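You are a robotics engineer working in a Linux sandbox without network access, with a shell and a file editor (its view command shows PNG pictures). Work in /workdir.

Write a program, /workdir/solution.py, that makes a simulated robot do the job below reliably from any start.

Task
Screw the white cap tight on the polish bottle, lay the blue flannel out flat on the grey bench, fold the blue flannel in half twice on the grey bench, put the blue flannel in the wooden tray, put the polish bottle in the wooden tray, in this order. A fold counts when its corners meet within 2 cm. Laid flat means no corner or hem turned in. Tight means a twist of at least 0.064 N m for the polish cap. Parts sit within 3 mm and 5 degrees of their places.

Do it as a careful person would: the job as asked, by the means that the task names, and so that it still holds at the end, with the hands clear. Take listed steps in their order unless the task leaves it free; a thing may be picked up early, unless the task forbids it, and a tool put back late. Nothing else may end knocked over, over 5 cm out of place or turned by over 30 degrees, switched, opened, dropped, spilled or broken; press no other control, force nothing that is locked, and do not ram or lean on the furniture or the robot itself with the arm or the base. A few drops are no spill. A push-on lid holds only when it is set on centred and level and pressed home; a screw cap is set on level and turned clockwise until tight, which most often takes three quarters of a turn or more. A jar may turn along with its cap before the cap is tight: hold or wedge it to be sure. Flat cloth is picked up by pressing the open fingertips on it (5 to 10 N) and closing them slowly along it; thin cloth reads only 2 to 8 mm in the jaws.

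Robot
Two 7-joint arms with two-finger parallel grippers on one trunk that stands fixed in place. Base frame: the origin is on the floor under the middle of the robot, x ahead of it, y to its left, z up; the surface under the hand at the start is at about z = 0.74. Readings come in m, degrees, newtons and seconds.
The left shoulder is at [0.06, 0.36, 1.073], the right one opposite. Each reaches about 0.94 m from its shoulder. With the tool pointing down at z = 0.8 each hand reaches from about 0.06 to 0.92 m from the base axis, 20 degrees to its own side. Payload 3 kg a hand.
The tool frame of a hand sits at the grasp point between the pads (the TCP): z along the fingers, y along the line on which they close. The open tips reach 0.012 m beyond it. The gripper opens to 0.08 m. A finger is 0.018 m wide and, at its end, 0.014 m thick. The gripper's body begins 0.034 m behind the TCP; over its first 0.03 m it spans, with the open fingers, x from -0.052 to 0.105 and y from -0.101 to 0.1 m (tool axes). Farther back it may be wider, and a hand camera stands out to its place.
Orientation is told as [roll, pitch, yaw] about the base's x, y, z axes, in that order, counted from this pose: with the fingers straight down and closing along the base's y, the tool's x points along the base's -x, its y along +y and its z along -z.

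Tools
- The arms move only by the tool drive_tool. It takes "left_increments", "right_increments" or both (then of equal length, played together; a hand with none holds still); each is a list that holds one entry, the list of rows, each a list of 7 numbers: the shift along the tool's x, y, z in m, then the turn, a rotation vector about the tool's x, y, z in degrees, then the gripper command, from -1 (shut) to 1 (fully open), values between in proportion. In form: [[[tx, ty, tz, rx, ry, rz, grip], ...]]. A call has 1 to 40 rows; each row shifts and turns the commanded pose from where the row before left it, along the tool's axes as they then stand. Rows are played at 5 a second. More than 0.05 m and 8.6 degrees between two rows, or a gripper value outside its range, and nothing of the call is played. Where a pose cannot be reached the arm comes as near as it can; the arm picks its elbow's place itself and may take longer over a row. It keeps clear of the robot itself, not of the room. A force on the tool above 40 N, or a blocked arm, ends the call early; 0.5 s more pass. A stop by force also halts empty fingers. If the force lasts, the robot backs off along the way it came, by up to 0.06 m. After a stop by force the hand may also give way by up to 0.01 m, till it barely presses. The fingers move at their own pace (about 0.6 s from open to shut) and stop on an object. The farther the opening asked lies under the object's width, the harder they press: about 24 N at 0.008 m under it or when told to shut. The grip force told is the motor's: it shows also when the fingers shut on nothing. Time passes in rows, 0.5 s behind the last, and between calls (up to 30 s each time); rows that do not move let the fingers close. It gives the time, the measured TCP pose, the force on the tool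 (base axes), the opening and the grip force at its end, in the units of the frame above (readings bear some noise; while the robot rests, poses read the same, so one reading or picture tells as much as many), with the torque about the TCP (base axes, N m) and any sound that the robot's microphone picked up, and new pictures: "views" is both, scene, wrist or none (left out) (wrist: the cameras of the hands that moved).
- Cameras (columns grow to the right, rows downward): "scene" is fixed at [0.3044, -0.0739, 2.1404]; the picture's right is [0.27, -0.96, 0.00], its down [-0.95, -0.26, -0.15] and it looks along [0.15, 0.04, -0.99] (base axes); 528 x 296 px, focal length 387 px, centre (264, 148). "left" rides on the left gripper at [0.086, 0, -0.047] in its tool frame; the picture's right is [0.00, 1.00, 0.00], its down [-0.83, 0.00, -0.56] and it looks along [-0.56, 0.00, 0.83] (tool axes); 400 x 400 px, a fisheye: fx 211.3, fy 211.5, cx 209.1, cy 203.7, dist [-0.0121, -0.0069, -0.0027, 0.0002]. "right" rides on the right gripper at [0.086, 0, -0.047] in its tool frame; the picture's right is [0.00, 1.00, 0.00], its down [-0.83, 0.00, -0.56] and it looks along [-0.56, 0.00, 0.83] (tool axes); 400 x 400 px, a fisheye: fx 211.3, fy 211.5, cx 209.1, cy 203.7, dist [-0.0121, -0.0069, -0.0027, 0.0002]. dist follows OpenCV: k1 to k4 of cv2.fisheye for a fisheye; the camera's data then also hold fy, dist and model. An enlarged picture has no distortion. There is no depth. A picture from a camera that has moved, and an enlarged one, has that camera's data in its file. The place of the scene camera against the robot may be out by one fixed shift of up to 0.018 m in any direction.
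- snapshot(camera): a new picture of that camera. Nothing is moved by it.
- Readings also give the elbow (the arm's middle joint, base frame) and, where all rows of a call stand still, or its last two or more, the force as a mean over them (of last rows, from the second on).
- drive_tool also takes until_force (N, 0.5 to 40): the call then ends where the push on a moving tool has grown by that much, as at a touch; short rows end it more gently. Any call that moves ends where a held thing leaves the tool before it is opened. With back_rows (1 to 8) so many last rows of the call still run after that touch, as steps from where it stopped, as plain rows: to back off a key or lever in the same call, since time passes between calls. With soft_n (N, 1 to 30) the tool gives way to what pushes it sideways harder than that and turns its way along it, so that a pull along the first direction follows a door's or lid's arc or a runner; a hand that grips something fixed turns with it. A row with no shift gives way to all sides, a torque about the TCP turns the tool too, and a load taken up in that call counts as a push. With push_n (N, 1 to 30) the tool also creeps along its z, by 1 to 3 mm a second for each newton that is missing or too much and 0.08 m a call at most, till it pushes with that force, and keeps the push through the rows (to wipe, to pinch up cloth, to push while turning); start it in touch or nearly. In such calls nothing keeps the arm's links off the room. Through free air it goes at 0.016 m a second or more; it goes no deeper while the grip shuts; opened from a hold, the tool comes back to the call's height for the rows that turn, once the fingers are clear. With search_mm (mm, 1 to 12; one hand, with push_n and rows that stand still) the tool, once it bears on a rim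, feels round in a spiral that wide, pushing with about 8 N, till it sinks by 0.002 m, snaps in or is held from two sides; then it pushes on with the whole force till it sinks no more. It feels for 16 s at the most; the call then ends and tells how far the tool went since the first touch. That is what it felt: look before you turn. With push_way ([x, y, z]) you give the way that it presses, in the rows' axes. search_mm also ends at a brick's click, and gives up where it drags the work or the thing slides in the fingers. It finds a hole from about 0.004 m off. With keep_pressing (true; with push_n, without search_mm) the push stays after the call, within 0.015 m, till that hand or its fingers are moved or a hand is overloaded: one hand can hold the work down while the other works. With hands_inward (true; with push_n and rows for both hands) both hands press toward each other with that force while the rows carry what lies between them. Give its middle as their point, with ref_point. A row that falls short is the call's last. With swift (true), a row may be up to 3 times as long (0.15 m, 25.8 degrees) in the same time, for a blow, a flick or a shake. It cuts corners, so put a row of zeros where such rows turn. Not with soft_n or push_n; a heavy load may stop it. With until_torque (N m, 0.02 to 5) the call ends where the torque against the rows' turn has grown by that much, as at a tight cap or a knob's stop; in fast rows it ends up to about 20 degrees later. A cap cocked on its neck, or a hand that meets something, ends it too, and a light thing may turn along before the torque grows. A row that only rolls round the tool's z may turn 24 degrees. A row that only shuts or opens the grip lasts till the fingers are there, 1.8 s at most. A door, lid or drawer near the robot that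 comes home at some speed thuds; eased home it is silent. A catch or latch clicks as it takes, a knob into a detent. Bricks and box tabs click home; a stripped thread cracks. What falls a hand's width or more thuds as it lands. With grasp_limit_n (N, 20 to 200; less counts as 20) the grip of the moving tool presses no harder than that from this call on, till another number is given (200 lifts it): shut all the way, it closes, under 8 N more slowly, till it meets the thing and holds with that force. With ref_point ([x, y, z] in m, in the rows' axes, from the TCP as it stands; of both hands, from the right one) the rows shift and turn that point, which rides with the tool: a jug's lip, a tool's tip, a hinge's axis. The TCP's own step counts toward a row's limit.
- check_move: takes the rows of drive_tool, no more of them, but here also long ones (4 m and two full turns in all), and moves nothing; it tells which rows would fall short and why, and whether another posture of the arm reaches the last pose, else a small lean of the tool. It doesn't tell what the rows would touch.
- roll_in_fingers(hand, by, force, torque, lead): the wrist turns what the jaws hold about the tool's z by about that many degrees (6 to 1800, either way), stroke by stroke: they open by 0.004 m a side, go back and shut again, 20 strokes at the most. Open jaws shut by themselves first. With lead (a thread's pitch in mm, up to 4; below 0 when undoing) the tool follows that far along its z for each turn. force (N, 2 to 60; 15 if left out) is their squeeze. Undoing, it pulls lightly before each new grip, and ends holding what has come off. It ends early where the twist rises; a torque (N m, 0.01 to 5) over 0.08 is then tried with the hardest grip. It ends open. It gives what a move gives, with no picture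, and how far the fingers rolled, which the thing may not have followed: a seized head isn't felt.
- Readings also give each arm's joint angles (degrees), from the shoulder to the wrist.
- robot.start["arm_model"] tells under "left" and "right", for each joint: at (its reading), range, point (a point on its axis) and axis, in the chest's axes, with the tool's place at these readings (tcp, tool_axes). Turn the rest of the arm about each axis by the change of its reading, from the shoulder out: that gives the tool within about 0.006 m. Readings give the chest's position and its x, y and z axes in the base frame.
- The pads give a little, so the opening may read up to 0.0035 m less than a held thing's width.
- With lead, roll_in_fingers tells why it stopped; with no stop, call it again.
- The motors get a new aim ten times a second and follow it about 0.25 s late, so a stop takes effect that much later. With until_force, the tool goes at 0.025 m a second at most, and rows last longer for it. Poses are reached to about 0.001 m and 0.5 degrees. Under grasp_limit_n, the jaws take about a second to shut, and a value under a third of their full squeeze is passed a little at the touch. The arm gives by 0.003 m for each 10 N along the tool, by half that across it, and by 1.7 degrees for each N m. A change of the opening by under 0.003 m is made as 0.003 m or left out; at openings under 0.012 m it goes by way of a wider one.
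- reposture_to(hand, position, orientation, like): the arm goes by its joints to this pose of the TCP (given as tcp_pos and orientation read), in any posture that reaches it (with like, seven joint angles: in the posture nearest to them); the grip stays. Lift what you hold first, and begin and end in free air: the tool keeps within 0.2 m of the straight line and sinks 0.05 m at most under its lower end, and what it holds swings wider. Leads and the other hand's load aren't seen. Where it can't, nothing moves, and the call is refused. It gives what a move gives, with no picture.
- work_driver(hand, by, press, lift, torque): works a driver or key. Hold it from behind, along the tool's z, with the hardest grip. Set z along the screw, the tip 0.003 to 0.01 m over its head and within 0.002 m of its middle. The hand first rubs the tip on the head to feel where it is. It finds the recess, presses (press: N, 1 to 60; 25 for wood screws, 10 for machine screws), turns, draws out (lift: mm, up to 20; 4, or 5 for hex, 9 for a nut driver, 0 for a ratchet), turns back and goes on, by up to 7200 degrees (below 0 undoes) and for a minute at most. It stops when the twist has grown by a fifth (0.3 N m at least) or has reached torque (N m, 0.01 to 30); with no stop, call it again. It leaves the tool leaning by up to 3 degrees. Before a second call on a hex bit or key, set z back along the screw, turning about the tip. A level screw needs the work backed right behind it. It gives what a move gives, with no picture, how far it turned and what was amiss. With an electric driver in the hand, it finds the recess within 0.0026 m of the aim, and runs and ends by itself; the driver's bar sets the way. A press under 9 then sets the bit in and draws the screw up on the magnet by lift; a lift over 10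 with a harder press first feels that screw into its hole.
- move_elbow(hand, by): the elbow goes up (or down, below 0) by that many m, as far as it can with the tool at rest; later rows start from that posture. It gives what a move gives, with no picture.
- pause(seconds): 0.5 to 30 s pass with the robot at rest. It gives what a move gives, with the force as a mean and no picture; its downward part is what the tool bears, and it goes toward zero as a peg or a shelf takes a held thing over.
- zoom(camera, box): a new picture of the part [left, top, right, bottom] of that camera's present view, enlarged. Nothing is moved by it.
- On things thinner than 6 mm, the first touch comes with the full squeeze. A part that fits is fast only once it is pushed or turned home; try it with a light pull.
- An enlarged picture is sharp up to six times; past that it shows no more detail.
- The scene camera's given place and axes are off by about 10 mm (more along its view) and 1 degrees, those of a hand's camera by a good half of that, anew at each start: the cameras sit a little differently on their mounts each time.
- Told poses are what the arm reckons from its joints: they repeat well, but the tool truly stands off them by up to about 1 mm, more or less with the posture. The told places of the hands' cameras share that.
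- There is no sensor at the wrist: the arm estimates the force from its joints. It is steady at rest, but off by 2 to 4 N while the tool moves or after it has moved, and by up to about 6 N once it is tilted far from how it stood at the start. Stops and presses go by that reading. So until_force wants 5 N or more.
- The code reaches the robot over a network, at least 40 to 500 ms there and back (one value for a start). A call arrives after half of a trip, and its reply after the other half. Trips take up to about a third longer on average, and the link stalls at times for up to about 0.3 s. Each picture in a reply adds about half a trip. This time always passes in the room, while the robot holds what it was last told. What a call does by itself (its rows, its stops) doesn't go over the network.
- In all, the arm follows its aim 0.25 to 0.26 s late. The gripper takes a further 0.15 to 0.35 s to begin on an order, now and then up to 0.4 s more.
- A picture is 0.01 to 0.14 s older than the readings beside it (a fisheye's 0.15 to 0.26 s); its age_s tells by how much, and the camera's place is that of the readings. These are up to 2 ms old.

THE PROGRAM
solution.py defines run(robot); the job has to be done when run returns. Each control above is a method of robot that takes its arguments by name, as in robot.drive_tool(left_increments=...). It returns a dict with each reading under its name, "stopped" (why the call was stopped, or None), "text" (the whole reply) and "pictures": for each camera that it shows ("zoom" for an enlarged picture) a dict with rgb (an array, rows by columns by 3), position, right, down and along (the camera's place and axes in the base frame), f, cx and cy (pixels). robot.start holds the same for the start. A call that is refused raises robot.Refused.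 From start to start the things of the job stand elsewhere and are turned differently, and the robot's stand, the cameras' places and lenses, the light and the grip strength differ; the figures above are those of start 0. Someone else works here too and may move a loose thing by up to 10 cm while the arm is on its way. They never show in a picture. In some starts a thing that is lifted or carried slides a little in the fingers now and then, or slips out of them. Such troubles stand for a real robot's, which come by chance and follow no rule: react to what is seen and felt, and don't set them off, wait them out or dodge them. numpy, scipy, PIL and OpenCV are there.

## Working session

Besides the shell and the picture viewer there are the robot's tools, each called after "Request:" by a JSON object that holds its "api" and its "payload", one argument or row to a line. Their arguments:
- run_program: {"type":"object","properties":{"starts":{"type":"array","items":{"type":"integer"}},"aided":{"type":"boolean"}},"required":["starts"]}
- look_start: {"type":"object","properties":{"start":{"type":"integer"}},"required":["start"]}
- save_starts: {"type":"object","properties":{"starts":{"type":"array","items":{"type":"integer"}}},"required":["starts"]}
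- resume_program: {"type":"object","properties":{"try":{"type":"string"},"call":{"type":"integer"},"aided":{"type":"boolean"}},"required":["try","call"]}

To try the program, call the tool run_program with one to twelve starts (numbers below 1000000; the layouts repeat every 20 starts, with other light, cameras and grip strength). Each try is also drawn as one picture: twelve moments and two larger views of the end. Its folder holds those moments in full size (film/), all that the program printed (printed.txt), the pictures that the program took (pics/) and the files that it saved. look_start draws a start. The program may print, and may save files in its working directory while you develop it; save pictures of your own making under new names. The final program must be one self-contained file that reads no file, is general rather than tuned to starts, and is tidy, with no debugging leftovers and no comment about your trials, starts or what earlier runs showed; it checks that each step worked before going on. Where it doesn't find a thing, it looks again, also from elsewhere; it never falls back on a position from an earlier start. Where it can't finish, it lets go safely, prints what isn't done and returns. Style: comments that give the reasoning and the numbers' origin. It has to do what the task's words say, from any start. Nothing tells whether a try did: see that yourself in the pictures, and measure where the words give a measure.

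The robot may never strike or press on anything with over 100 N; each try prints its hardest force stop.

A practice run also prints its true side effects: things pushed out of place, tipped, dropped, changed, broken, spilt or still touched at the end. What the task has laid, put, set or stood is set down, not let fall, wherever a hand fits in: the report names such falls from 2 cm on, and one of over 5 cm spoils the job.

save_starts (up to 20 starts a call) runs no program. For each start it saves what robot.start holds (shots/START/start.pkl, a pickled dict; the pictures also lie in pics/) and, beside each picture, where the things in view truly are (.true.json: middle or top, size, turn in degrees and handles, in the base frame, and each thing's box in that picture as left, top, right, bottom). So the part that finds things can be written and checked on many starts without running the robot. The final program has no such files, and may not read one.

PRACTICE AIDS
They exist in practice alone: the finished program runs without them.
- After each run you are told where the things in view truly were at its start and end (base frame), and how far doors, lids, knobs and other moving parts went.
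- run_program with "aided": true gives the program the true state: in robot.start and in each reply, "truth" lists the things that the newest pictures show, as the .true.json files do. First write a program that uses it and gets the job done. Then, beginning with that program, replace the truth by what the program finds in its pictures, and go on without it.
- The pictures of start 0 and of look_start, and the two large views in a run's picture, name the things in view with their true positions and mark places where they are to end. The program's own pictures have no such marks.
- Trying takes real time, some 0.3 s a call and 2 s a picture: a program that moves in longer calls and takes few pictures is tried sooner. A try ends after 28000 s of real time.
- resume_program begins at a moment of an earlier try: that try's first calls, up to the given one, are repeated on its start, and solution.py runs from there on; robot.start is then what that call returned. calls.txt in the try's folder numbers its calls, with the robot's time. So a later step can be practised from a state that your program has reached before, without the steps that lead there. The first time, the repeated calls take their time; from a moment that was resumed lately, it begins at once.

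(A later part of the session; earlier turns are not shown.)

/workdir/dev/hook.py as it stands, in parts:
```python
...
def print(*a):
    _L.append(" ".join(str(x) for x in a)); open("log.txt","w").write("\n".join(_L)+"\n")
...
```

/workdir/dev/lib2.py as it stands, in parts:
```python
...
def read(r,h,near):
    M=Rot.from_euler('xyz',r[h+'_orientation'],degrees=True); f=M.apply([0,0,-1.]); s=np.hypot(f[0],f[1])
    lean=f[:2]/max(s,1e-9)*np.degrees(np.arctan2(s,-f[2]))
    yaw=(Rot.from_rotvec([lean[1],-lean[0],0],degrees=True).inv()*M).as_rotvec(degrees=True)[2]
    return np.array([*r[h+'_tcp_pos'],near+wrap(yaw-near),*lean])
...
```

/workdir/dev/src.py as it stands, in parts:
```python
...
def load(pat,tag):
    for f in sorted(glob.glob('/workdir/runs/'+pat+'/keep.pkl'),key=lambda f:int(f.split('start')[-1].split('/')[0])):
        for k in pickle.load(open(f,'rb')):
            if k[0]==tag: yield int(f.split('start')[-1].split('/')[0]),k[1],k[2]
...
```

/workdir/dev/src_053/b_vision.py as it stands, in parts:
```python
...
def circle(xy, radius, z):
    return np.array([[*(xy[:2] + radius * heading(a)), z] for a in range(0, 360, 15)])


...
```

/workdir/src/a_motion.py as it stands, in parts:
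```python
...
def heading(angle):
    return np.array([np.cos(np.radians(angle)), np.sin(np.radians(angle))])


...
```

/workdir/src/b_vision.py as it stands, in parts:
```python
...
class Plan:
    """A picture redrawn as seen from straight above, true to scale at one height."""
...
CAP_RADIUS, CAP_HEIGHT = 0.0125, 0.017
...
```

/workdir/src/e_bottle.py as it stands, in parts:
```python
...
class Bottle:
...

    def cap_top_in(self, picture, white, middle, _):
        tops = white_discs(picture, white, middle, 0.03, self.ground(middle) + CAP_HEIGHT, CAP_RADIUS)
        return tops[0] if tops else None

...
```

```bash
cd /workdir; sed -n 300,530p src/d_cloth.py; cat dev/hook.py dev/box.py dev/exp.py dev/exp_full.py
```

```text
        """Two more looks, one from beside the last and one turned round, tell how the camera
        is tilted and turned on its mount, and so the corners' places to about a millimetre."""
        yaw = self.arms.pose[RIGHT][3]
        views = [(self.picture, sheet.corners)]
        to_body = np.sign(heading(yaw + 90) @ (SHOULDER[RIGHT][:2] + [0.45, 0] - sheet.middle))
        turned = yaw + 180 * np.sign(bearing(outward(RIGHT, sheet.middle)) + 45 - yaw)
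        for yaw, aside in ((yaw, 0.17 * to_body), (turned, 0)):
            corners = Sheet(self.look(yaw, aside)).corners
            views.append((self.picture, corners))
        error, corners, misfit = fit_mount(self.eyes.pads[RIGHT], views)
        C = cloth('flat')[:, :2]; C = C[np.argsort([(bearing(p - C.mean(0)) - 90) % 360 for p in C])]  # DEV
        keep('views', self.eyes.pads[RIGHT], views)  # DEV
        print('# mount', _r(1000 * error, 1), round(misfit, 1), _r(1000 * (corners - C), 0))  # DEV
        self.eyes.error[RIGHT] = error
        sheet.place(corners)

    def carry(self, stages, step):
        """Takes both hands through the stages, and checks that they still hold the flannel."""
        paths = {h: [reaching(h, stage[h]) for stage in stages] for h in HANDS}
        if any(q is None for path in paths.values() for q in path):
            raise Failed("the fold is out of reach")
        self.arms.must({h: [kept_over(q, 0.004 + (RIM if h == LEFT else BENCH)) for q in path]
                        for h, path in paths.items()}, step=step, turn=6, look=True)
        cloth('carry')  # DEV
        self.check_held()

    def gather(self, grasp, span):
        """Sets the hands' fingertips down, and shuts them slowly while they press on the cloth."""
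        arms = self.arms
        arms.must({h: [(moved(grasp[h], up=0.04), span), moved(grasp[h], up=0.013)] for h in grasp})
        for hand in grasp:
            arms.go({hand: [moved(grasp[hand], up=-0.004)]}, step=0.002, until_force=5)
        for _ in range(3):
            before = min(arms.opening[h] for h in grasp)
            shutting = [(None, width) for width in np.linspace(before, 0, 2 + int(before / 0.005))]
            if arms.go({h: [None] + shutting + [None] * 2 for h in grasp}, push_n=7):
                break
        cloth('swept')  # DEV

    def fold_once(self, sheet):
        """Pinches up the middle line at both hems, lifts it till the halves hang together, and
        draws them onto the bench over its front edge, which combs both plies taut."""
        arms, site = self.arms, self.site
        near_left, near_right, far_right, far_left = sheet.corners
        ends = {LEFT: near_left + unit(far_left - near_left) * LONG / 2,
                RIGHT: near_right + unit(far_right - near_right) * LONG / 2}
        left = unit(ends[LEFT] - ends[RIGHT])
        grasp = {h: pose(ends[h] - SIDE[h] * left * 0.016, BENCH + TIPS, bearing(left) - 180 * (h == LEFT))
                 for h in HANDS}
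        grasp[LEFT] = reaching(LEFT, grasp[LEFT], 21, -left)
        if grasp[LEFT] is None:
            raise Failed("the flannel lies out of the left hand's reach")
        arms.must({h: [(moved(grasp[h], z=0.95), 0.052), moved(grasp[h], z=0.80)] for h in HANDS}, turn=8.4)
        self.gather(grasp, 0.052)
        start = dict(arms.pose)
        apart = np.linalg.norm((start[LEFT] - start[RIGHT])[:2])
        y = {LEFT: site.left - 0.03, RIGHT: site.left - 0.03 - apart}
        top, hang, end = BENCH + LONG / 2 + 0.03, max(site.front - 0.025, 0.24), site.front + LONG / 2 + 0.01
        self.carry([{h: moved(start[h], z=0.775) for h in HANDS}], 0.025)
        self.carry([{h: moved(start[h], z=top) for h in HANDS}]
                   + [{h: pose((x, y[h]), z, -90 * SIDE[h]) for h in HANDS} for x, z in [
            (start[LEFT][0], top), ((start[LEFT][0] + hang) / 2, top), (hang, top), (hang, V['zhang']),
            (site.front + 0.02, V['zedge']), (site.front + 0.08, V['zdrag']), (end, V['zdrag'])]], 0.02)
        arms.must({h: [(None, 0.03)] * 3 + [moved(arms.pose[h], z=CLEAR)] for h in HANDS})
        self.middle, self.radius = np.array([end - LONG / 4, y[LEFT] - apart / 2]), 0.21

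    def slide(self, sheet, middle, turn):
        """Slides and turns the folded flannel under the open fingertips: the plies grip each
        other better than the bench, so they move as one."""
        arms, site = self.arms, self.site
        # the fingertips stand apart along the longer side, with the wrist in the middle of its range
        easiest = bearing(outward(RIGHT, sheet.middle)) + 45 - turn / 2
        yaw = easiest + wrap(2 * (bearing(sheet.ahead) + 90 * (sheet.length > sheet.width) - easiest)) / 2
        if not (yaw_fits(RIGHT, sheet.middle, yaw) and yaw_fits(RIGHT, middle, yaw + turn)):
            yaw = easiest
        q = pose(sheet.middle, 0.77, yaw)
        arms.must({RIGHT: [(moved(arms.pose[RIGHT], z=max(arms.pose[RIGHT][2], CLEAR)), 0.08), moved(q, z=CLEAR)]}, turn=8.4)
        self.press(RIGHT, q)
        here = arms.pose[RIGHT]
        # it turns where its corners stay clear of the tray and on the bench
        radius = np.hypot(sheet.length, sheet.width) / 2
        free = np.array([max(here[0], site.front + radius), min(here[1], site.left - radius)])
        path = [pose(free, here[2], yaw), pose(free, here[2], yaw + turn)] if abs(turn) > 20 else []
        arms.go({RIGHT: [None] + path + [pose(middle, here[2], yaw + turn)]}, step=0.01, turn=5, push_n=4)
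        arms.must({RIGHT: [moved(arms.pose[RIGHT], z=CLEAR)]})
        self.middle = middle

    def square_corner(self, hand, guess, a, b):
        """Where two edges meet in the hand's picture; a and b point inward along them."""
        outline = self.close_look(hand, guess, BENCH + 0.003)
        near = outline[np.linalg.norm(outline - guess, axis=1) < 0.09]
        if len(near) == 0:
            raise Failed("a corner of the flannel is not to be seen")
        inside = near[(near @ (a + b)).argmin()] + 0.03 * (a + b)
        return edge_along(outline, inside, -a) + edge_along(outline, inside, -b) - inside

    def fold_again(self, sheet):
        """Sweeps up the near end of both plies and lays it on the far end. `spine` is the hand
        on the side of the first fold; it leans aside, as the hands are only 0.14 m apart."""
        arms, spine, ahead, left = self.arms, self.spine, sheet.ahead, sheet.left
        corners, targets = dict(zip(HANDS, sheet.corners[:2])), dict(zip(HANDS, sheet.corners[:1:-1]))
        span, over = V['span'], V['over']
        inset = {h: V['sinset'] if h == spine else V['inset'] for h in HANDS}
        lean = {h: V['slean'] if h == spine else V['clean'] for h in HANDS}

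        def at(hand, xy, z, pitch=0):
            return pose(xy, z, bearing(left) - 180 * (hand == LEFT), -SIDE[hand] * lean[hand] * left + pitch * ahead)

        def over_corner(hand, z):
            return at(hand, corners[hand] + (over + span / 2) * ahead - SIDE[hand] * inset[hand] * left, z, V['tilt'])

        for hand in (RIGHT, LEFT):
            here, above = arms.pose[hand], over_corner(hand, 0.84)
            arms.must({hand: [(moved(here, z=max(here[2], CLEAR)), span), moved(above, 0.05 * SIDE[hand] * left, z=0.9),
                              above]}, turn=8.4, look=True)
            corners[hand] = self.square_corner(hand, corners[hand], ahead, -SIDE[hand] * left)
        self.gather({h: over_corner(h, BENCH + TIPS) for h in HANDS}, span)
        print('# swept', _r(corners[RIGHT]), _r(corners[LEFT]), arms.width)  # DEV
        start, held = dict(arms.pose), span + over
        apart = (start[LEFT] - start[RIGHT])[:2] @ left
        # The far end is drawn nearer till the left hand can reach it.
        drawn = 0.0
        while drawn < 0.12 and reaching(LEFT, at(LEFT, targets[LEFT] - (drawn + span / 2 + 0.01) * ahead, 0.77), 12) is None:
            drawn += 0.005
        radius = SHORT / 2 - held

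        def height(angle):
            return max(V['zrel'], BENCH + TIPS + 0.9 * radius * np.sin(angle))

        self.carry([{h: at(h, start[h][:2] + (radius * (1 - np.cos(a)) - back) * ahead, height(a)) for h in HANDS}
                    for back, a in zip([0] + [drawn] * 4, np.radians([0, 0, 30, 60, 90]))], 0.02)
        targets = {h: targets[h] - (drawn + span / 2) * ahead for h in HANDS}
        free = OTHER[spine]
        for angles in ([70, 45], [25, 0]):
            targets = {h: self.square_corner(h, targets[h], -ahead, -SIDE[h] * left) for h in HANDS}
            left = unit(targets[LEFT] - targets[RIGHT])
            ahead = -leftward(left)
            print('# target', _r(targets[RIGHT]), _r(targets[LEFT]))  # DEV
            end = {free: targets[free] - SIDE[free] * (inset[free] + V['inward']) * left}
            end[spine] = end[free] + SIDE[spine] * apart * left
            self.carry([{h: at(h, end[h] - (held + V['short'] + radius * (1 - np.cos(a))) * ahead, height(a),
                               -V['pitch'] * np.cos(a)) for h in HANDS} for a in np.radians(angles)], 0.015)
        here = dict(arms.pose)
        arms.must({h: [(None, 0.08)] * 4 for h in HANDS}, look=True)
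        cloth('opened')  # DEV
        if V['wipe']:
            arms.must({h: [moved(here[h], -0.01 * ahead, z=V['wipe']), moved(here[h], (0.04 + held + 0.015) * ahead, z=V['wipe'])]
                       for h in HANDS}, step=0.008, look=True)
            cloth('wiped')  # DEV
        arms.must({h: [moved(arms.pose[h], z=CLEAR)] for h in HANDS})
        self.middle, self.radius = (targets[LEFT] + targets[RIGHT]) / 2 - SHORT / 4 * ahead, 0.15

    def turn_for_second_fold(self, sheet):
        """Turns the strip so that the end where its lower ply stands out is the near one.
        Returns it with the hand on the side of its fold."""
        site = self.site
        middle = np.array([max(site.front + 0.015, 0.345) + SHORT / 2, site.left - 0.015 - LONG / 4])
        self.slide(sheet, middle, wrap(90 * SIDE[self.spine] - bearing(sheet.ahead)))

    def measures(self, sheet, *sides):
        """Whether the sheet is a clean rectangle with these sides."""
        off = np.sort([sheet.length, sheet.width]) - np.sort(sides)
        return np.all((-0.016 < off) & (off < 0.014)) and sheet.gaps.max() < 0.02 and sheet.dent < 0.015

    def attempt(self, step, sheet, before, after):
        """Does a step, and again while it has left the flannel as it was. Returns the new Sheet."""
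        for _ in range(3):
            try:
                step(sheet)
            except Failed as trouble:
                print('# trouble', trouble)  # DEV
                self.let_go()
            sheet = Sheet(self.look())
            cloth(step.__name__)  # DEV
            print('# sheet', _r([sheet.length, sheet.width, sheet.dent]), _r(sheet.gaps), _r(sheet.corners))  # DEV
            if self.measures(sheet, *after):
                return sheet
            if not self.measures(sheet, *before):
                break
        raise Failed("a fold of the flannel has not come out even")

    def fold(self, sheet):
        """Folds the flat flannel twice. Returns it as a Sheet."""
        self.measure(sheet)
        corners = sheet.corners
        self.spine = LEFT if (corners[0] + corners[3] - corners[1] - corners[2]) @ sheet.ahead > 0 else RIGHT
        print('# skew', unit(corners[0] + corners[3] - corners[1] - corners[2]) @ sheet.ahead)  # DEV
        flat, once, twice = (LONG, SHORT), (LONG / 2, SHORT), (LONG / 2, SHORT / 2)
        sheet = self.attempt(self.fold_once, sheet, flat, once)
        sheet = self.attempt(self.turn_for_second_fold, sheet, once, once)
        return self.attempt(self.fold_again, sheet, once, twice)

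    # ------------------------------------------------------------ into the tray

    def into_tray(self, sheet):
        """Draws the folded flannel over the tray's rim by its last fold, into the tray's near end."""
        arms, site = self.arms, self.site
        site.look_at_tray()
        tray, room = site.tray, TRAY / 2 - 0.005
        along = -(room[0] - LONG / 4 - 0.018)
        self.slide(sheet, tray.at(along, -TRAY[1] / 2 - 0.045 - SHORT / 4), wrap(bearing(tray.across) - bearing(-sheet.ahead)))
        sheet = Sheet(self.look())
        cloth('slid')  # DEV
        span, left = V['tspan'], sheet.left
        edge = edge_along(sheet.outline, sheet.middle, left)
        end = tray.at(along, room[1] - 0.025 - span)
        hand = RIGHT if in_reach(RIGHT, pose(edge, BENCH + TIPS, 0)) and reaching(RIGHT, pose(end, 0.77, 0), 12) is not None else LEFT
        arms.park(OTHER[hand])
        # One fingertip stands on the cloth; the other, tilted down onto the bench, sweeps the fold up.
        above = pose(edge - (span / 2 - 0.006) * left, 0.82, bearing(sheet.ahead), -5 * left)
        arms.must({hand: [(moved(above, z=0.93), span), above]}, turn=8.4, look=True)
        seen = edge_along(self.close_look(hand, edge, BENCH + 0.008), sheet.middle, left)
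        print('# transfer', hand, _r(seen - edge))  # DEV
        self.gather({hand: moved(above, seen - edge, z=BENCH + TIPS + 0.003)}, span)
        arms.must({hand: [moved(arms.pose[hand], up=0.02, lean=(0, 0))]}, look=True)
        cloth('scoop')  # DEV
        here, end = arms.pose[hand], pose(end, 0.77, bearing(tray.along))
        way = (end - here)[:2]
        arms.must({hand: [moved(here, 0.08 * way, z=0.812), moved(end, -0.55 * way, z=0.812),
                          moved(end, -0.3 * way, z=0.785), end]}, step=0.012, look=True)
        cloth('down')  # DEV
        # The rear finger stays put as the jaws open, so that the fold tips forward.
        arms.must({hand: [(moved(end, tray.across * 0.02 * k), 0.036 * k) for k in (0.25, 0.5, 0.75, 1)] + [None] * 2
                   + [moved(end, tray.across * 0.02, z=CLEAR)]}, step=0.02)
        self.middle, self.radius = tray.at(along, 0), 0.15
        outline = flannel_outline(Plan([self.eyes.survey(hand, self.middle, self.radius, 0)], self.middle, 0.3, FLOOR + 0.005),
                                  self.eyes.white[hand])
        cloth('tray')  # DEV
        print('# outside', tray.outside(outline).max())  # DEV
        return outline

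import time as _time, pickle as _pickle, os as _os, sys as _sys
_L=[]; _D=[]; TRUTH={}
def print(*a):
    _L.append(" ".join(str(x) for x in a)); open("log.txt","w").write("\n".join(_L)+"\n")
def _r(v,n=3): return np.round(np.asarray(v,float),n).tolist()
def _see(r):
    for t in r.get('truth') or []: TRUTH[t['name']]=t
def cloth(tag=''):
    f=TRUTH.get('blue flannel')
    if not f: return None
    C=np.array(f['own_corners'])
    print('S',tag,C.tolist(),f['lies_open'],f['top_z'],'sides',[round(float(np.linalg.norm(C[i]-C[(i+1)%4])),3) for i in range(4)]); return C
def things(tag):
    c,b=TRUTH.get('polish cap'),TRUTH.get('polish bottle')
    if c and b: print('T',tag,'cap',c['centre'],c['tilt'],'bot',b['centre'],b['tilt'],'rel',(c['yaw']-b['yaw'])%360)
def keep(tag,*things):
    _D.append((tag,things,dict(TRUTH))); _pickle.dump(_D,open('keep.pkl','wb'))
class Spy:
    def __init__(s,robot): s.r=robot; s.start=robot.start; s.Refused=robot.Refused; s.n=0; s.t=robot.start.get('time_s',0); _see(robot.start)
    def __getattr__(s,name):
        def call(**kw):
            t0=_time.time(); r=getattr(s.r,name)(**kw); s.n+=1; _see(r)
            for k,p in (r.get('pictures') or {}).items(): cv2.imwrite('c%03d_%s.jpg'%(s.n,k),p['rgb'][:,:,::-1],[1,92])
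            f=_sys._getframe(1)
            while f.f_code.co_name in('go','must','can','note'): f=f.f_back
            tag='%d %s:%s'%(s.n,f.f_code.co_name,f.f_lineno)
            ex=' | '.join(l for l in r['text'].split('\n') if not l.startswith(('left_','right_','chest','time_s','left joints','right joints','stopped','stops so far')))
            if name=='check_move': print(tag,'check',ex[:200])
            elif 'time_s' in r and 'left_tcp_pos' in r:
                hs=[h for h in HANDS if h+'_increments' in kw or kw.get('hand')==h] or HANDS
                print(tag,'t%.0f+%.1f(%.0f)'%(r['time_s'],r['time_s']-s.t,_time.time()-t0),*['%s%s%s w%.1f F%s'%(h[0],_r(r[h+'_tcp_pos']),np.round(r[h+'_orientation']).astype(int).tolist(),1000*r[h+'_width'],np.round(r[h+'_contact_force']).astype(int).tolist()) for h in hs],(r['stopped'] or '')[:110],ex[:220]); s.t=r['time_s']
            return r
        return call
import re as _re
START=int((_re.findall(r"start(\d+)",_os.getcwd()) or [0])[-1])
def RUN(): return int(_re.findall(r"(\d+)_start",_os.getcwd())[-1]) if '_start' in _os.getcwd() else int(_os.environ.get('N',48))
V=dict(zhang=0.82,zedge=0.78,zdrag=0.765,span=0.044,over=-0.005,tilt=3,inset=0.024,sinset=0.022,slean=14,clean=0,zrel=0.775,inward=0.003,short=0.005,pitch=0,wipe=0.763,tspan=0.034)
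_run=run
def sandbox(robot,log):
    """log: the 'cal' line (and the '# mount' error) of the try that is resumed"""
    robot=Spy(robot); arms=Arms(robot); eyes=Eyes(arms)
    eyes.error={LEFT:np.array(log[0])*1e-3,RIGHT:np.array(log[1])*1e-3}; eyes.white={LEFT:np.array(log[2]),RIGHT:np.array(log[3])}
    s=Site.__new__(Site); s.eyes=eyes; s.pictures={}; s.front=log[4]; s.tray=Tray(log[5],log[6]); s.left=s.tray.right-0.02
    return arms,eyes,s,Flannel(arms,eyes,s)
L290=([-1.0,2.9,-3.3,3.3,-1.0,-3.9],[-9.3,-3.0,4.7,2.4,-3.3,0.5],[0.0132,-0.0419],[-0.0011,-0.0221],0.26,(0.544,-0.04),-3)
def report(F,tag):
    sheet=Sheet(F.look()); cloth(tag); print('# sheet', _r([sheet.length, sheet.width, sheet.dent]), _r(sheet.gaps), _r(sheet.corners)); return sheet
def run(robot):
    robot=Spy(robot); arms=Arms(robot); eyes=Eyes(arms); site=Site(eyes)
    flannel=Flannel(arms,eyes,site); b=Bottle(arms,eyes,site,flannel)
    try:
        if b.xy is None: b.locate()
        for k in range(2):
            try:
                hand=b.take_cap()
                here=arms.pose[hand]; t=site.tray
                spot=t.at(-0.02,-0.02) if k==0 and START%2 else np.array([site.front+0.16,site.left-0.03])
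                arms.must({hand:[pose(spot,0.86,0,(0,0)),pose(spot,0.85,0,(-55,0))]}); arms.go({hand:[(None,0.06)]+[None]*8+[pose(spot,0.9,0)]})
                things('dropped'); b.cap=spot
            except Failed as e:
                print('# trouble',e); b.let_go()
        b.close(); b.stand_aside()
        t=site.tray
        b.into_tray(np.array([t.at(0.06,0)]))
        print('# DONE')
    except Failed as e: print('FAILED',e)
def run(robot): _run(Spy(robot))
```

```bash
cd /workdir; cat dev/cl.py; cat dev/src.py; cat dev/t21.py; ls runs | grep 061; grep -n "force\b.*4[0-9]\|blocked" runs/061_start859/log.txt runs/061_start842/log.txt | head
```

```text
import sys,glob,re,ast
for d in sorted(glob.glob('runs/'+sys.argv[1])):
    o=[]
    for l in open(d+'/log.txt'):
        if l.startswith('# lie'):
            m=re.match(r"# lie (\[.*?\]) (\w+) (\S+) (.*)",l); t=ast.literal_eval(m[4]) or {}
            o.append('L%s%s/%s'%(m[1].replace(' ',''),'U' if m[2]=='True' else 'H' if m[3]=='None' else 'S%d'%float(m[3]),t.get('tilt')))
        elif l.startswith('T set'):
            n=[float(x) for x in re.findall(r'-?\d+\.?\d*',l)]; o.append('set(%d,%d,z%d)'%(1000*(n[0]-n[4]),1000*(n[1]-n[5]),1000*n[2]))
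        elif l.startswith('T dropped'): o.append('DROP')
        elif l.startswith('# cap height'): o.append('h%.1f'%(1000*float(l.split()[-1])))
        elif l.startswith(('# trouble','FAILED','# DONE')): o.append('['+l.strip()[:60]+']')
    s=' '.join(o); print(d[-3:],s[:900])
import glob
for f in sorted(glob.glob('/workdir/src/*.py')): exec(open(f).read())
def keep(*a): pass
import pickle,sys; sys.path.insert(0,'/workdir/dev'); from mont import mont
def load(pat,tag):
    for f in sorted(glob.glob('/workdir/runs/'+pat+'/keep.pkl'),key=lambda f:int(f.split('start')[-1].split('/')[0])):
        for k in pickle.load(open(f,'rb')):
            if k[0]==tag: yield int(f.split('start')[-1].split('/')[0]),k[1],k[2]
def top(plan): return np.ascontiguousarray(np.clip(plan.rgb,0,255).astype('u1')[:,:,::-1].transpose(1,0,2)[::-1,::-1])
exec(open('/workdir/dev/src.py').read())
ims=[]
for s,th,T in load('060_*','home'):
    pic,white,q,xy=th
    if xy is None: continue
    cap=q[2]<0.83
    name='polish cap' if cap else 'polish bottle'
    if not cap and sum(1 for i in ims if i[0]==s)>=2: continue
    z=BENCH+CAP_HEIGHT if cap else NECK
    t=np.array(T[name]['centre'][:2])
    p=Plan([pic],t,0.025,z,0.00025)
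    im=np.ascontiguousarray(np.clip(p.rgb,0,255).astype('u1')[:,:,::-1])
    c=((xy-p.origin)/p.grain).astype(int)
    cv2.circle(im,tuple(c.tolist()),int((CAP_RADIUS if cap else 0.0082)/p.grain),(0,0,255),1)
    cv2.circle(im,(100,100),2,(0,255,0),-1)
    cv2.putText(im,str(s),(2,14),0,0.5,(0,255,255),1)
    ims.append((s,im))
ims=[i for _,i in ims]
while len(ims)%6: ims.append(0*ims[0])
cv2.imwrite('dev/m.png',np.vstack([np.hstack(ims[i:i+6]) for i in range(0,len(ims),6)]))
061_start840
061_start841
061_start842
061_start843
061_start845
061_start846
061_start848
061_start850
061_start851
061_start852
061_start856
061_start859
runs/061_start859/log.txt:42:37 grip_cap:1361 t108+1.5(2) r[0.504, -0.194, 0.783][0, 0, -170] w45.9 F[0, -1, 1] stopped in row 1 (right hand): the force on the tool passed its limit at 40 N (the readings are from after the 
runs/061_start859/log.txt:43:# trouble stopped in row 1 (right hand): the force on the tool passed its limit at 40 N (the readings are from after the stop); the commanded pose is now the measured one
runs/061_start859/log.txt:54:46 grip_cap:1361 t142+1.5(2) r[0.503, -0.193, 0.783][0, 0, -160] w45.9 F[-1, 0, 2] stopped in row 1 (right hand): the force on the tool passed its limit at 40 N (the readings are from after the 
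runs/061_start859/log.txt:55:# trouble stopped in row 1 (right hand): the force on the tool passed its limit at 40 N (the readings are from after the stop); the commanded pose is now the measured one
runs/061_start842/log.txt:34:31 put_cap:1370 t97+4.6(9) r[0.696, 0.084, 0.787][0, 47, 179] w24.3 F[-2, 2, 0] stopped in row 18 (right hand): the arm was blocked; the commanded pose is now the measured one the right forearm leant on something, up to 13 N
runs/061_start842/log.txt:35:# trouble stopped in row 18 (right hand): the arm was blocked; the commanded pose is now the measured one
runs/061_start842/log.txt:36:32 let_go:1477 t100+2.2(3) r[0.7, 0.09, 0.774][-1, 48, 179] w24.3 F[-2, 1, 0] stopped in row 1 (right hand): the arm was blocked (hand on something outside); the commanded pose is now the  the right wrist leant on something, up to 46 N | hardest press of base, trunk or arm so far: 45 N
runs/061_start842/log.txt:78:69 set_cap:1433 t196+1.9(4) l[0.519, -0.019, 0.859][0, 0, 66] w24.0 F[0, 0, 1] stopped in row 5 (left hand): the force on the tool changed by as much as was asked; the commanded pose now li hardest press of base, trunk or arm so far: 45 N
runs/061_start842/log.txt:81:71 set_cap:1433 t200+2.6(5) l[0.517, -0.017, 0.851][0, 0, 65] w24.0 F[0, -1, 1] stopped in row 9 (left hand): the force on the tool changed by as much as was asked; the commanded pose now li hardest press of base, trunk or arm so far: 45 N
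runs/061_start842/log.txt:110:95 cap_height:1466 t256+2.7(3) l[0.523, -0.024, 0.861][0, 0, -40] w0.0 F[-2, -1, 2] stopped in row 9 (left hand): the force on the tool changed by as much as was asked; the commanded pose now li hardest press of base, trunk or arm so far: 45 N
```

```bash
cd /workdir; grep -v "^[0-9]* survey\|^[0-9]* park\|^[0-9]* calib" runs/061_start856/log.txt | cut -c1-230 | tail -90 | head -70
```

```text
T set cap [0.488, 0.025, 0.852] 1 bot [0.49, 0.028, 0.792] 0 rel 13.0
139 set_cap:1432 t327+1.4(3) r[0.49, 0.025, 0.863][0, 0, -123] w23.8 F[0, 1, -1]  
140 set_cap:1433 t329+1.8(4) r[0.49, 0.025, 0.858][0, 0, -123] w23.8 F[0, 0, 1] stopped in row 5 (right hand): the force on the tool changed by as much as was asked; the commanded pose now l 
T set cap [0.489, 0.024, 0.852] 1 bot [0.49, 0.028, 0.792] 0 rel 13.0
141 set_cap:1432 t330+1.4(3) r[0.486, 0.028, 0.864][0, 0, -123] w23.8 F[1, 0, 0]  
142 set_cap:1433 t332+1.8(4) r[0.487, 0.028, 0.859][0, 0, -123] w23.8 F[-1, 0, 1] stopped in row 5 (right hand): the force on the tool changed by as much as was asked; the commanded pose now l 
T set cap [0.486, 0.027, 0.853] 1 bot [0.49, 0.028, 0.792] 0 rel 13.0
143 set_cap:1432 t334+1.4(3) r[0.489, 0.023, 0.864][0, 0, -123] w23.8 F[0, 0, 0]  
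144 set_cap:1433 t335+1.8(3) r[0.488, 0.024, 0.859][0, 0, -123] w23.8 F[0, 1, 0] stopped in row 5 (right hand): the force on the tool changed by as much as was asked; the commanded pose now l 
T set cap [0.487, 0.023, 0.852] 1 bot [0.49, 0.028, 0.792] 0 rel 13.0
145 set_cap:1432 t337+1.4(3) r[0.488, 0.028, 0.864][0, 0, -123] w23.8 F[0, 1, 0]  
146 set_cap:1433 t339+1.8(4) r[0.489, 0.028, 0.859][0, 0, -123] w23.8 F[1, 0, 0] stopped in row 5 (right hand): the force on the tool changed by as much as was asked; the commanded pose now l 
T set cap [0.488, 0.027, 0.852] 1 bot [0.49, 0.028, 0.792] 0 rel 13.0
147 set_cap:1432 t340+1.4(3) r[0.49, 0.027, 0.863][0, 0, -123] w23.8 F[-1, 0, -1]  
148 set_cap:1433 t342+1.8(3) r[0.49, 0.028, 0.858][0, 0, -123] w23.8 F[0, 1, 0] stopped in row 5 (right hand): the force on the tool changed by as much as was asked; the commanded pose now l 
T set cap [0.489, 0.027, 0.852] 1 bot [0.49, 0.028, 0.792] 0 rel 13.0
149 set_cap:1432 t343+1.4(3) r[0.486, 0.025, 0.863][0, 0, -123] w23.8 F[0, 1, 0]  
150 set_cap:1433 t345+1.9(3) r[0.486, 0.026, 0.859][0, 0, -123] w23.8 F[0, 0, 0] stopped in row 5 (right hand): the force on the tool changed by as much as was asked; the commanded pose now l 
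T set cap [0.486, 0.025, 0.852] 1 bot [0.49, 0.028, 0.792] 0 rel 13.0
151 set_cap:1439 t346+1.0(1) r[0.487, 0.025, 0.89][0, 0, -123] w23.8 F[1, 0, -2]  
152 put_cap:1370 t349+3.2(5) r[0.655, -0.086, 0.782][0, 0, 178] w23.8 F[-1, 1, 0]  
153 put_cap:1371 t351+1.8(4) r[0.655, -0.088, 0.762][0, 0, 178] w23.8 F[0, 1, 0]  
154 put_cap:1372 t353+1.9(3) r[0.655, -0.088, 0.762][0, 0, 178] w33.9 F[0, 1, 0]  
155 put_cap:1373 t355+1.6(2) r[0.655, -0.088, 0.88][0, 0, 178] w33.9 F[0, 1, -1]  
# trouble the cap does not go on the bottle's neck
T trouble cap [0.654, -0.088, 0.753] 0 bot [0.49, 0.028, 0.792] 0 rel 314.0
# lie [26.0, 26.0] True None {'name': 'polish cap', 'centre': [0.654, -0.088, 0.753], 'size': [0.025, 0.025, 0.017], 'yaw': -79.0, 'tilt': 0, 'foot_top_z': [0.745, 0.762]}
160 take_cap:1404 t375+1.5(2) r[0.731, -0.051, 0.93][0, 0, 25] w45.8 F[0, 0, 0]  
161 home_in:1297 t378+2.4(3) r[0.655, -0.085, 0.88][0, 0, 24] w45.8 F[0, 0, 1]  
162 home_in:1299 t382+4.3(6) r[0.654, -0.088, 0.807][0, 0, 25] w45.8 F[0, 0, 0]  
163 grip_cap:1361 t384+1.9(2) r[0.654, -0.088, 0.785][0, 0, 25] w45.8 F[0, 0, -1]  
164 grip_cap:1362 t386+2.0(2) r[0.654, -0.088, 0.759][0, 0, 25] w45.8 F[0, 0, -1]  
165 grip_cap:1363 t388+1.9(3) r[0.654, -0.088, 0.759][0, 0, 25] w23.8 F[0, 0, 0]  
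166 take_cap:1410 t390+2.0(4) r[0.654, -0.086, 0.89][0, 0, 25] w23.8 F[0, 1, 0]  
167 set_cap:1422 t393+2.7(6) r[0.654, -0.087, 0.891][0, 0, 177] w23.8 F[1, -1, 0]  
168 home_in:1297 t395+2.7(6) r[0.491, 0.028, 0.89][0, 0, -123] w23.8 F[0, 0, 0]  
169 home_in:1299 t397+1.6(3) r[0.491, 0.028, 0.89][0, 0, -123] w23.8 F[-1, 0, 0]  
170 set_cap:1432 t399+2.0(4) r[0.49, 0.027, 0.864][0, 0, -123] w23.8 F[0, 0, 0]  
171 set_cap:1433 t401+1.7(3) r[0.489, 0.027, 0.858][0, 0, -123] w23.8 F[-1, -1, 0] stopped in row 4 (right hand): the force on the tool changed by as much as was asked; the commanded pose now l 
T set cap [0.489, 0.027, 0.852] 0 bot [0.49, 0.028, 0.792] 0 rel 166.0
172 set_cap:1432 t402+1.5(3) r[0.49, 0.026, 0.863][0, 0, -123] w23.8 F[0, 1, 0]  
173 set_cap:1433 t404+1.6(3) r[0.49, 0.026, 0.859][0, 0, -123] w23.8 F[0, 0, 0] stopped in row 4 (right hand): the force on the tool changed by as much as was asked; the commanded pose now l 
T set cap [0.49, 0.025, 0.853] 0 bot [0.49, 0.028, 0.792] 0 rel 166.0
174 set_cap:1432 t405+1.4(3) r[0.486, 0.028, 0.864][0, 0, -122] w23.8 F[-1, 0, 0]  
175 set_cap:1433 t407+1.7(3) r[0.487, 0.028, 0.859][0, 0, -123] w23.8 F[0, 0, 1] stopped in row 5 (right hand): the force on the tool changed by as much as was asked; the commanded pose now l 
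T set cap [0.487, 0.027, 0.853] 0 bot [0.49, 0.028, 0.792] 0 rel 166.0
176 set_cap:1432 t408+1.5(3) r[0.488, 0.025, 0.863][0, 0, -123] w23.8 F[0, 0, 0]  
177 set_cap:1433 t410+1.8(3) r[0.489, 0.025, 0.859][0, 0, -123] w23.8 F[0, 0, -1] stopped in row 5 (right hand): the force on the tool changed by as much as was asked; the commanded pose now l 
T set cap [0.489, 0.025, 0.853] 0 bot [0.49, 0.028, 0.792] 0 rel 166.0
178 set_cap:1432 t412+1.4(3) r[0.488, 0.029, 0.864][0, 0, -123] w23.8 F[0, 0, 0]  
179 set_cap:1433 t414+2.6(5) r[0.489, 0.029, 0.85][0, 0, -123] w23.8 F[1, 0, 2] stopped in row 9 (right hand): the force on the tool changed by as much as was asked; the commanded pose now l 
T set cap [0.489, 0.028, 0.844] 0 bot [0.489, 0.028, 0.792] 0 rel 166.0
180 turn_cap:1454 t419+5.0(13) r[0.49, 0.03, 0.848][0, 0, -53] w23.8 F[-2, 1, 10]  
T turned cap [0.49, 0.029, 0.842] 0 bot [0.49, 0.03, 0.792] 0 rel 239.0
181 release:1323 t420+1.2(2) r[0.49, 0.03, 0.848][0, 0, -53] w23.8 F[0, 2, 4]  
182 release:1324 t422+1.8(3) r[0.49, 0.03, 0.848][0, 0, -53] w40.0 F[1, 0, 0]  
183 turn_cap:1449 t423+1.1(1) r[0.489, 0.029, 0.846][0, 0, -53] w40.0 F[0, -1, 0]  
184 turn_cap:1450 t427+3.9(5) r[0.489, 0.029, 0.845][0, 0, -122] w40.0 F[1, 0, 0]  
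185 turn_cap:1451 t428+1.4(3) r[0.49, 0.03, 0.848][0, 0, -123] w24.4 F[0, 0, 0]  
186 turn_cap:1454 t433+4.6(13) r[0.492, 0.03, 0.845][0, 0, -33] w24.4 F[1, 0, 11]  
T turned cap [0.492, 0.03, 0.84] 0 bot [0.492, 0.03, 0.792] 0 rel 354.0
187 release:1323 t434+1.2(3) r[0.491, 0.03, 0.845][0, 0, -34] w24.4 F[2, 1, 4]  
188 release:1324 t436+1.8(3) r[0.491, 0.03, 0.845][0, 0, -34] w40.3 F[1, 1, 0]  
189 turn_cap:1449 t437+1.1(1) r[0.49, 0.03, 0.846][0, 0, -34] w40.3 F[1, -1, -1]  
190 turn_cap:1450 t441+3.8(5) r[0.49, 0.03, 0.847][0, 0, -122] w40.3 F[-1, -1, 0]  
191 turn_cap:1451 t443+1.6(2) r[0.491, 0.029, 0.847][0, 0, -123] w24.4 F[1, 0, 0]  
192 turn_cap:1454 t446+3.6(9) r[0.493, 0.032, 0.845][0, 0, 87] w24.4 F[0, 0, 20]  
T turned cap [0.493, 0.031, 0.84] 0 bot [0.493, 0.03, 0.792] 0 rel 345.0
193 release:1323 t447+1.2(3) r[0.493, 0.031, 0.845][0, 0, 87] w24.4 F[2, 2, 7]  
194 release:1324 t449+1.8(3) r[0.493, 0.031, 0.845][0, 0, 87] w40.3 F[0, 1, -1]  
```

```bash
cd /workdir; cat > dev/t25.py <<'E'
exec(open('/workdir/dev/src.py').read())
ims=[]
for s,th,T in load('061_*','home'):
    pic,white,q,xy,name=th
    if xy is None: continue
    cap=name=='cap_top_in'
    nm='polish cap' if cap else 'polish bottle'
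    t=np.array(T[nm]['centre'][:2])
    e=(xy-t)@np.c_[heading(q[3]),heading(q[3]+90)]
    print(s,name,'z%.3f'%q[2],'yaw%d'%q[3],np.round(1000*e,1), 'pos-err', np.round(1000*pic['error'][:3],1))
    if not cap: continue
    z=T[nm]['foot_top_z'][1]
    p=Plan([pic],t,0.025,z,0.00025,below=0.42)
    im=np.ascontiguousarray(np.clip(p.rgb,0,255).astype('u1')[:,:,::-1])
    c=((xy-p.origin)/p.grain).astype(int)
    cv2.circle(im,tuple(c.tolist()),int((CAP_RADIUS if cap else 0.0082)/p.grain),(0,0,255),1)
    cv2.circle(im,(100,100),2,(0,255,0),-1)
    cv2.putText(im,str(s),(2,14),0,0.5,(0,255,255),1)
    ims.append((s,im))
ims=[i for _,i in ims]
while len(ims)%7: ims.append(0*ims[0])
cv2.imwrite('dev/m.png',np.vstack([np.hstack(ims[i:i+7]) for i in range(0,len(ims),7)]))
E
python3 dev/t25.py | awk '{printf "%s %s %s %s %s%s%s%s | ", $1, substr($2,1,3), $3,$4,$5,$6,$7,$8; if (NR%2==0) print ""}' | sed 's/pos-err//g; s/\[ *-\?[0-9.]* |/|/g' | head -70; python3 dev/cl.py '061*' | cut -c1-500
```

```text
840 cap z0.802 yaw-48 [-0.1-0.2]| 840 cap z0.807 yaw-34 [-0.20.1]| 
840 cap z0.807 yaw-34 [0.30.3]| 840 bot z0.891 yaw47 [1.-0.3] | 
840 bot z0.891 yaw47 [0.6-0.2] | 841 cap z0.802 yaw-63 [0.30.7]| 
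841 cap z0.807 yaw34 [0.7-1.4] | 841 cap z0.807 yaw36 [1.5-1.5] | 
841 bot z0.891 yaw249 [-2.5-1.3]| 841 bot z0.891 yaw250 [-3.2-1.4]| 
841 bot z0.891 yaw250 [-3.2-1.5]| 841 cap z0.807 yaw36 [1.4-1.7] | 
841 bot z0.891 yaw249 [-3.4-1.5]| 841 bot z0.891 yaw250 [-3.8-1.5]| 
841 bot z0.891 yaw250 [-3.2-1.6]| 841 cap z0.807 yaw36 [1.5-1.6] | 
841 bot z0.891 yaw250 [-2.6-1.1]| 841 bot z0.891 yaw250 [-2.8-1.] | 
841 bot z0.891 yaw250 [-2.8-1.2]| 841 cap z0.807 yaw36 [1.-1.2] | 
841 bot z0.891 yaw249 [-2.5-0.7]| 841 bot z0.891 yaw250 [-3.-1.1]| 
841 bot z0.891 yaw250 [-3.2-1.] | 841 cap z0.807 yaw36 [1.3-1.6] | 
841 bot z0.891 yaw249 [-3.1-1.2]| 841 bot z0.891 yaw250 [-3.1-1.2]| 
841 bot z0.891 yaw250 [-3.2-1.3]| 841 cap z0.807 yaw36 [0.5-1.1] | 
841 bot z0.891 yaw250 [-2.8-1.2]| 841 bot z0.891 yaw250 [-3.3-1.2]| 
841 bot z0.891 yaw250 [-3.-1.2]| 841 cap z0.807 yaw36 [0.5-1.6] | 
841 bot z0.891 yaw250 [-2.7-1.3]| 841 bot z0.891 yaw250 [-3.6-1.2]| 
841 bot z0.891 yaw250 [-3.4-1.2]| 841 cap z0.807 yaw36 [1.1-1.5] | 
841 bot z0.891 yaw249 [-2.9-1.2]| 841 bot z0.891 yaw250 [-3.5-1.3]| 
841 bot z0.891 yaw250 [-3.6-1.3]| 841 cap z0.807 yaw36 [1.1-1.1] | 
841 bot z0.891 yaw250 [-2.8-1.] | 842 cap z0.802 yaw-83 [-0.71.] | 
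842 cap z0.807 yaw-23 [0.40.7]| 842 bot z0.891 yaw65 [0.2-1.5] | 
842 bot z0.891 yaw65 [0.3-1.8] | 843 cap z0.802 yaw-44 [-0.10.2]| 
843 cap z0.807 yaw-23 [0.50.5]| 843 cap z0.802 yaw-42 [-0.30.2]| 
843 bot z0.891 yaw96 [-0.9-2.1]| 845 cap z0.802 yaw46 [-1.40.9]| 
845 cap z0.807 yaw-21 [-1.21.6]| 845 cap z0.807 yaw-21 [-1.11.5]| 
845 bot z0.891 yaw85 [-0.40.3]| 846 cap z0.802 yaw64 [-1.7-0.1]| 
846 cap z0.807 yaw-46 [3.9-1.8] | 846 cap z0.807 yaw-46 [4.5-2.] | 
846 cap z0.807 yaw-46 [0.3-0.9] | 846 bot z0.891 yaw43 [-0.6-0.1]| 
848 cap z0.802 yaw47 [0.32.3]| 848 cap z0.807 yaw-10 [0.40.4]| 
848 cap z0.802 yaw53 [0.90.9]| 848 cap z0.802 yaw46 [0.70.6]| 
848 bot z0.891 yaw255 [1.3-1.9] | 850 cap z0.802 yaw-64 [-2.-0.8]| 
850 cap z0.802 yaw-63 [-2.5-0.] | 850 bot z0.891 yaw53 [-1.50.] | 
851 cap z0.802 yaw-22 [-0.7-0.2]| 851 cap z0.807 yaw-21 [0.20.4]| 
852 cap z0.802 yaw29 [0.10.3]| 852 cap z0.802 yaw17 [-0.80.5]| 
852 cap z0.807 yaw-29 [4.51.1]| 852 cap z0.807 yaw-28 [4.40.8]| 
852 cap z0.807 yaw-28 [3.20.6]| 852 cap z0.807 yaw-28 [4.30.9]| 
852 cap z0.807 yaw-28 [4.0.6]| 852 cap z0.807 yaw-28 [3.30.7]| 
852 cap z0.807 yaw-28 [2.8-0.3] | 852 cap z0.807 yaw-28 [3.3-0.2] | 
852 cap z0.807 yaw-29 [3.90.1]| 852 cap z0.807 yaw-30 [2.40.6]| 
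852 bot z0.891 yaw69 [-1.4-1.3]| 852 bot z0.891 yaw69 [-1.4-1.3]| 
852 bot z0.891 yaw69 [-2.-0.3]| 856 cap z0.802 yaw25 [-0.71.1]| 
856 cap z0.807 yaw24 [-0.41.1]| 856 cap z0.807 yaw24 [-0.71.4]| 
856 bot z0.891 yaw237 [2.6-0.9] | 856 bot z0.891 yaw237 [2.1-0.6] | 
856 bot z0.891 yaw237 [2.3-0.6] | 856 cap z0.807 yaw24 [0.10.8]| 
856 bot z0.891 yaw236 [1.7-0.6] | 859 cap z0.802 yaw-29 [0.2-0.] | 
859 cap z0.807 yaw-37 [0.6-0.] | 859 cap z0.802 yaw190 [-2.-2.]| 
859 cap z0.802 yaw200 [-2.4-2.] | 859 cap z0.802 yaw200 [-2.2-1.6]| 
859 bot z0.891 yaw215 [-2.-1.8]| 840 L[22.0,22.0]U/0 DROP L[23.0,23.0]H/180 L[25.0,26.0]H/180 L[19.4,26.5]S-11/90 L[25.5,25.5]U/0 DROP L[23.0,24.0]H/179 L[25.5,26.2]H/180 L[19.6,26.7]S-11/90 L[25.0,26.0]U/0 set(1,0,z852) set(-1,1,z853) set(2,-1,z853) set(1,2,z853) set(0,-2,z852) set(-1,0,z852) set(2,1,z853) set(0,0,z844) h0.3 [# DONE]
841 L[23.3,23.3]U/0 DROP L[26.0,27.0]U/0 DROP L[17.6,24.5]H/180 L[26.2,26.9]H/180 [# trouble the cap is not in the jaws] L[27.0,27.0]H/180 L[27.0,27.0]H/180 L[20.0,27.0]S0/90 L[26.0,26.0]U/0 set(1,5,z853) set(1,3,z853) set(-2,4,z852) set(1,2,z853) set(0,6,z852) set(1,5,z852) set(-1,3,z852) set(1,5,z852) set(2,4,z852) set(-2,5,z852) set(1,2,z852) set(0,6,z852) set(1,6,z852) set(-2,4,z853) set(0,5,z852) set(2,3,z852) set(-1,5,z852) set(0,3,z852) set(0,6,z852) set(1,6,z852) set(-1,4,z852) [# troubl
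842 L[23.0,23.0]U/0 DROP L[23.0,24.0]H/180 [# trouble stopped in row 18 (right hand): the arm was blocke] L[26.0,26.0]H/180 L[19.0,26.0]S0/90 L[26.0,26.0]U/0 set(2,-1,z852) set(0,0,z844) h1.1 [# DONE]
843 L[22.0,22.0]U/0 DROP L[26.0,26.0]H/180 L[26.3,26.9]H/180 L[19.0,27.0]S0/90 L[26.0,26.0]U/0 DROP L[22.0,23.0]U/0 set(0,-1,z844) h0.9 [# DONE]
845 L[22.0,23.0]U/0 DROP L[26.0,26.0]U/0 DROP L[16.3,17.7]H/180 L[26.0,26.0]H/180 L[20.0,26.0]S0/90 L[25.0,26.0]U/0 set(0,0,z844) h0.4 [# DONE]
846 L[22.0,23.0]U/0 DROP L[15.8,17.0]S-69/90 L[21.0,27.0]U/90 [# trouble the jaws do not hold what they should] L[21.0,27.0]U/90 [# trouble the jaws do not hold what they should] L[20.0,26.0]S90/90 L[27.0,27.0]H/180 L[20.0,28.0]S0/90 L[26.2,26.9]U/0 set(0,0,z844) h1.1 [# DONE]
848 L[21.9,22.6]U/0 DROP L[20.9,23.8]H/180 L[27.0,27.0]H/180 L[20.0,26.0]S0/90 L[25.9,26.8]U/0 [# trouble stopped in row 13 (left hand): the held thing left] L[22.0,23.0]U/0 [# trouble stopped in row 8 (right hand): the held thing left] L[22.0,23.0]U/0 set(-1,-1,z852) set(0,-1,z853) set(-4,0,z852) set(-2,-2,z852) set(-3,0,z852) set(0,0,z844) h1.5 [# DONE]
850 L[23.0,23.0]U/0 [# trouble the cap is not where it was] L[22.0,23.0]U/0 [# trouble a pose was out of reach] [# trouble a pose was out of reach] L[22.0,23.0]U/0 set(2,1,z852) set(0,0,z844) h0.6 [# DONE]
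851 L[22.0,24.0]U/0 DROP L[26.0,26.0]H/180 L[26.0,26.0]H/180 L[19.6,26.9]S11/90 L[25.0,26.0]U/0 DROP [# trouble the cap is not to be seen] h-4.3 [# trouble the cap is not to be seen] h-4.2 [# trouble the cap is not to be seen] h-4.3 [# trouble the cap is not to be seen] h-4.4 [# trouble the cap is not to be seen] h-4.6 [# trouble the cap is not to be seen] h-4.1 [# trouble the cap is not to be seen] h-4.4 [# trouble the cap is not to be seen] h-4.3 [# trouble the cap is not to be seen] h-4.4 [# 
852 L[22.0,23.0]U/0 DROP L[22.0,23.0]U/0 DROP L[23.3,24.0]H/180 L[27.6,27.6]H/180 L[27.0,27.0]H/180 L[21.7,28.1]U/90 [# trouble the jaws do not hold what they should] L[21.6,27.8]U/90 [# trouble the jaws do not hold what they should] L[21.9,27.8]U/90 [# trouble the jaws do not hold what they should] L[21.5,27.8]U/90 [# trouble the jaws do not hold what they should] L[21.3,27.9]U/90 [# trouble the jaws do not hold what they should] L[21.3,27.9]U/90 [# trouble the jaws do not hold what they should
856 L[22.0,23.0]U/0 DROP L[20.5,23.6]H/180 L[26.0,26.0]H/180 L[19.0,26.0]S0/90 L[25.0,26.0]U/0 DROP L[22.0,24.0]H/180 L[26.0,26.0]H/180 L[19.0,27.0]S0/90 L[25.5,26.2]U/0 set(-2,-2,z852) set(-2,-4,z852) set(-4,-1,z853) set(-3,-5,z852) set(-3,-1,z853) set(-1,-2,z852) set(-4,-4,z852) set(-2,-2,z852) set(-1,-2,z852) set(-4,-2,z852) set(-2,-4,z852) set(-1,-1,z852) set(0,-1,z852) set(-4,-2,z852) set(-2,-2,z852) set(-1,-4,z852) set(-4,-1,z853) set(-3,-5,z852) set(-2,-1,z852) set(-1,-1,z852) set(-4,-2,z
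859 L[22.4,22.8]U/0 DROP L[26.0,26.0]U/0 DROP L[23.0,23.0]U/0 [# trouble stopped in row 1 (right hand): the force on the to] L[23.0,23.0]U/0 [# trouble stopped in row 1 (right hand): the force on the to] L[23.0,23.0]U/0 set(0,0,z844) h0.4 [# DONE]
```

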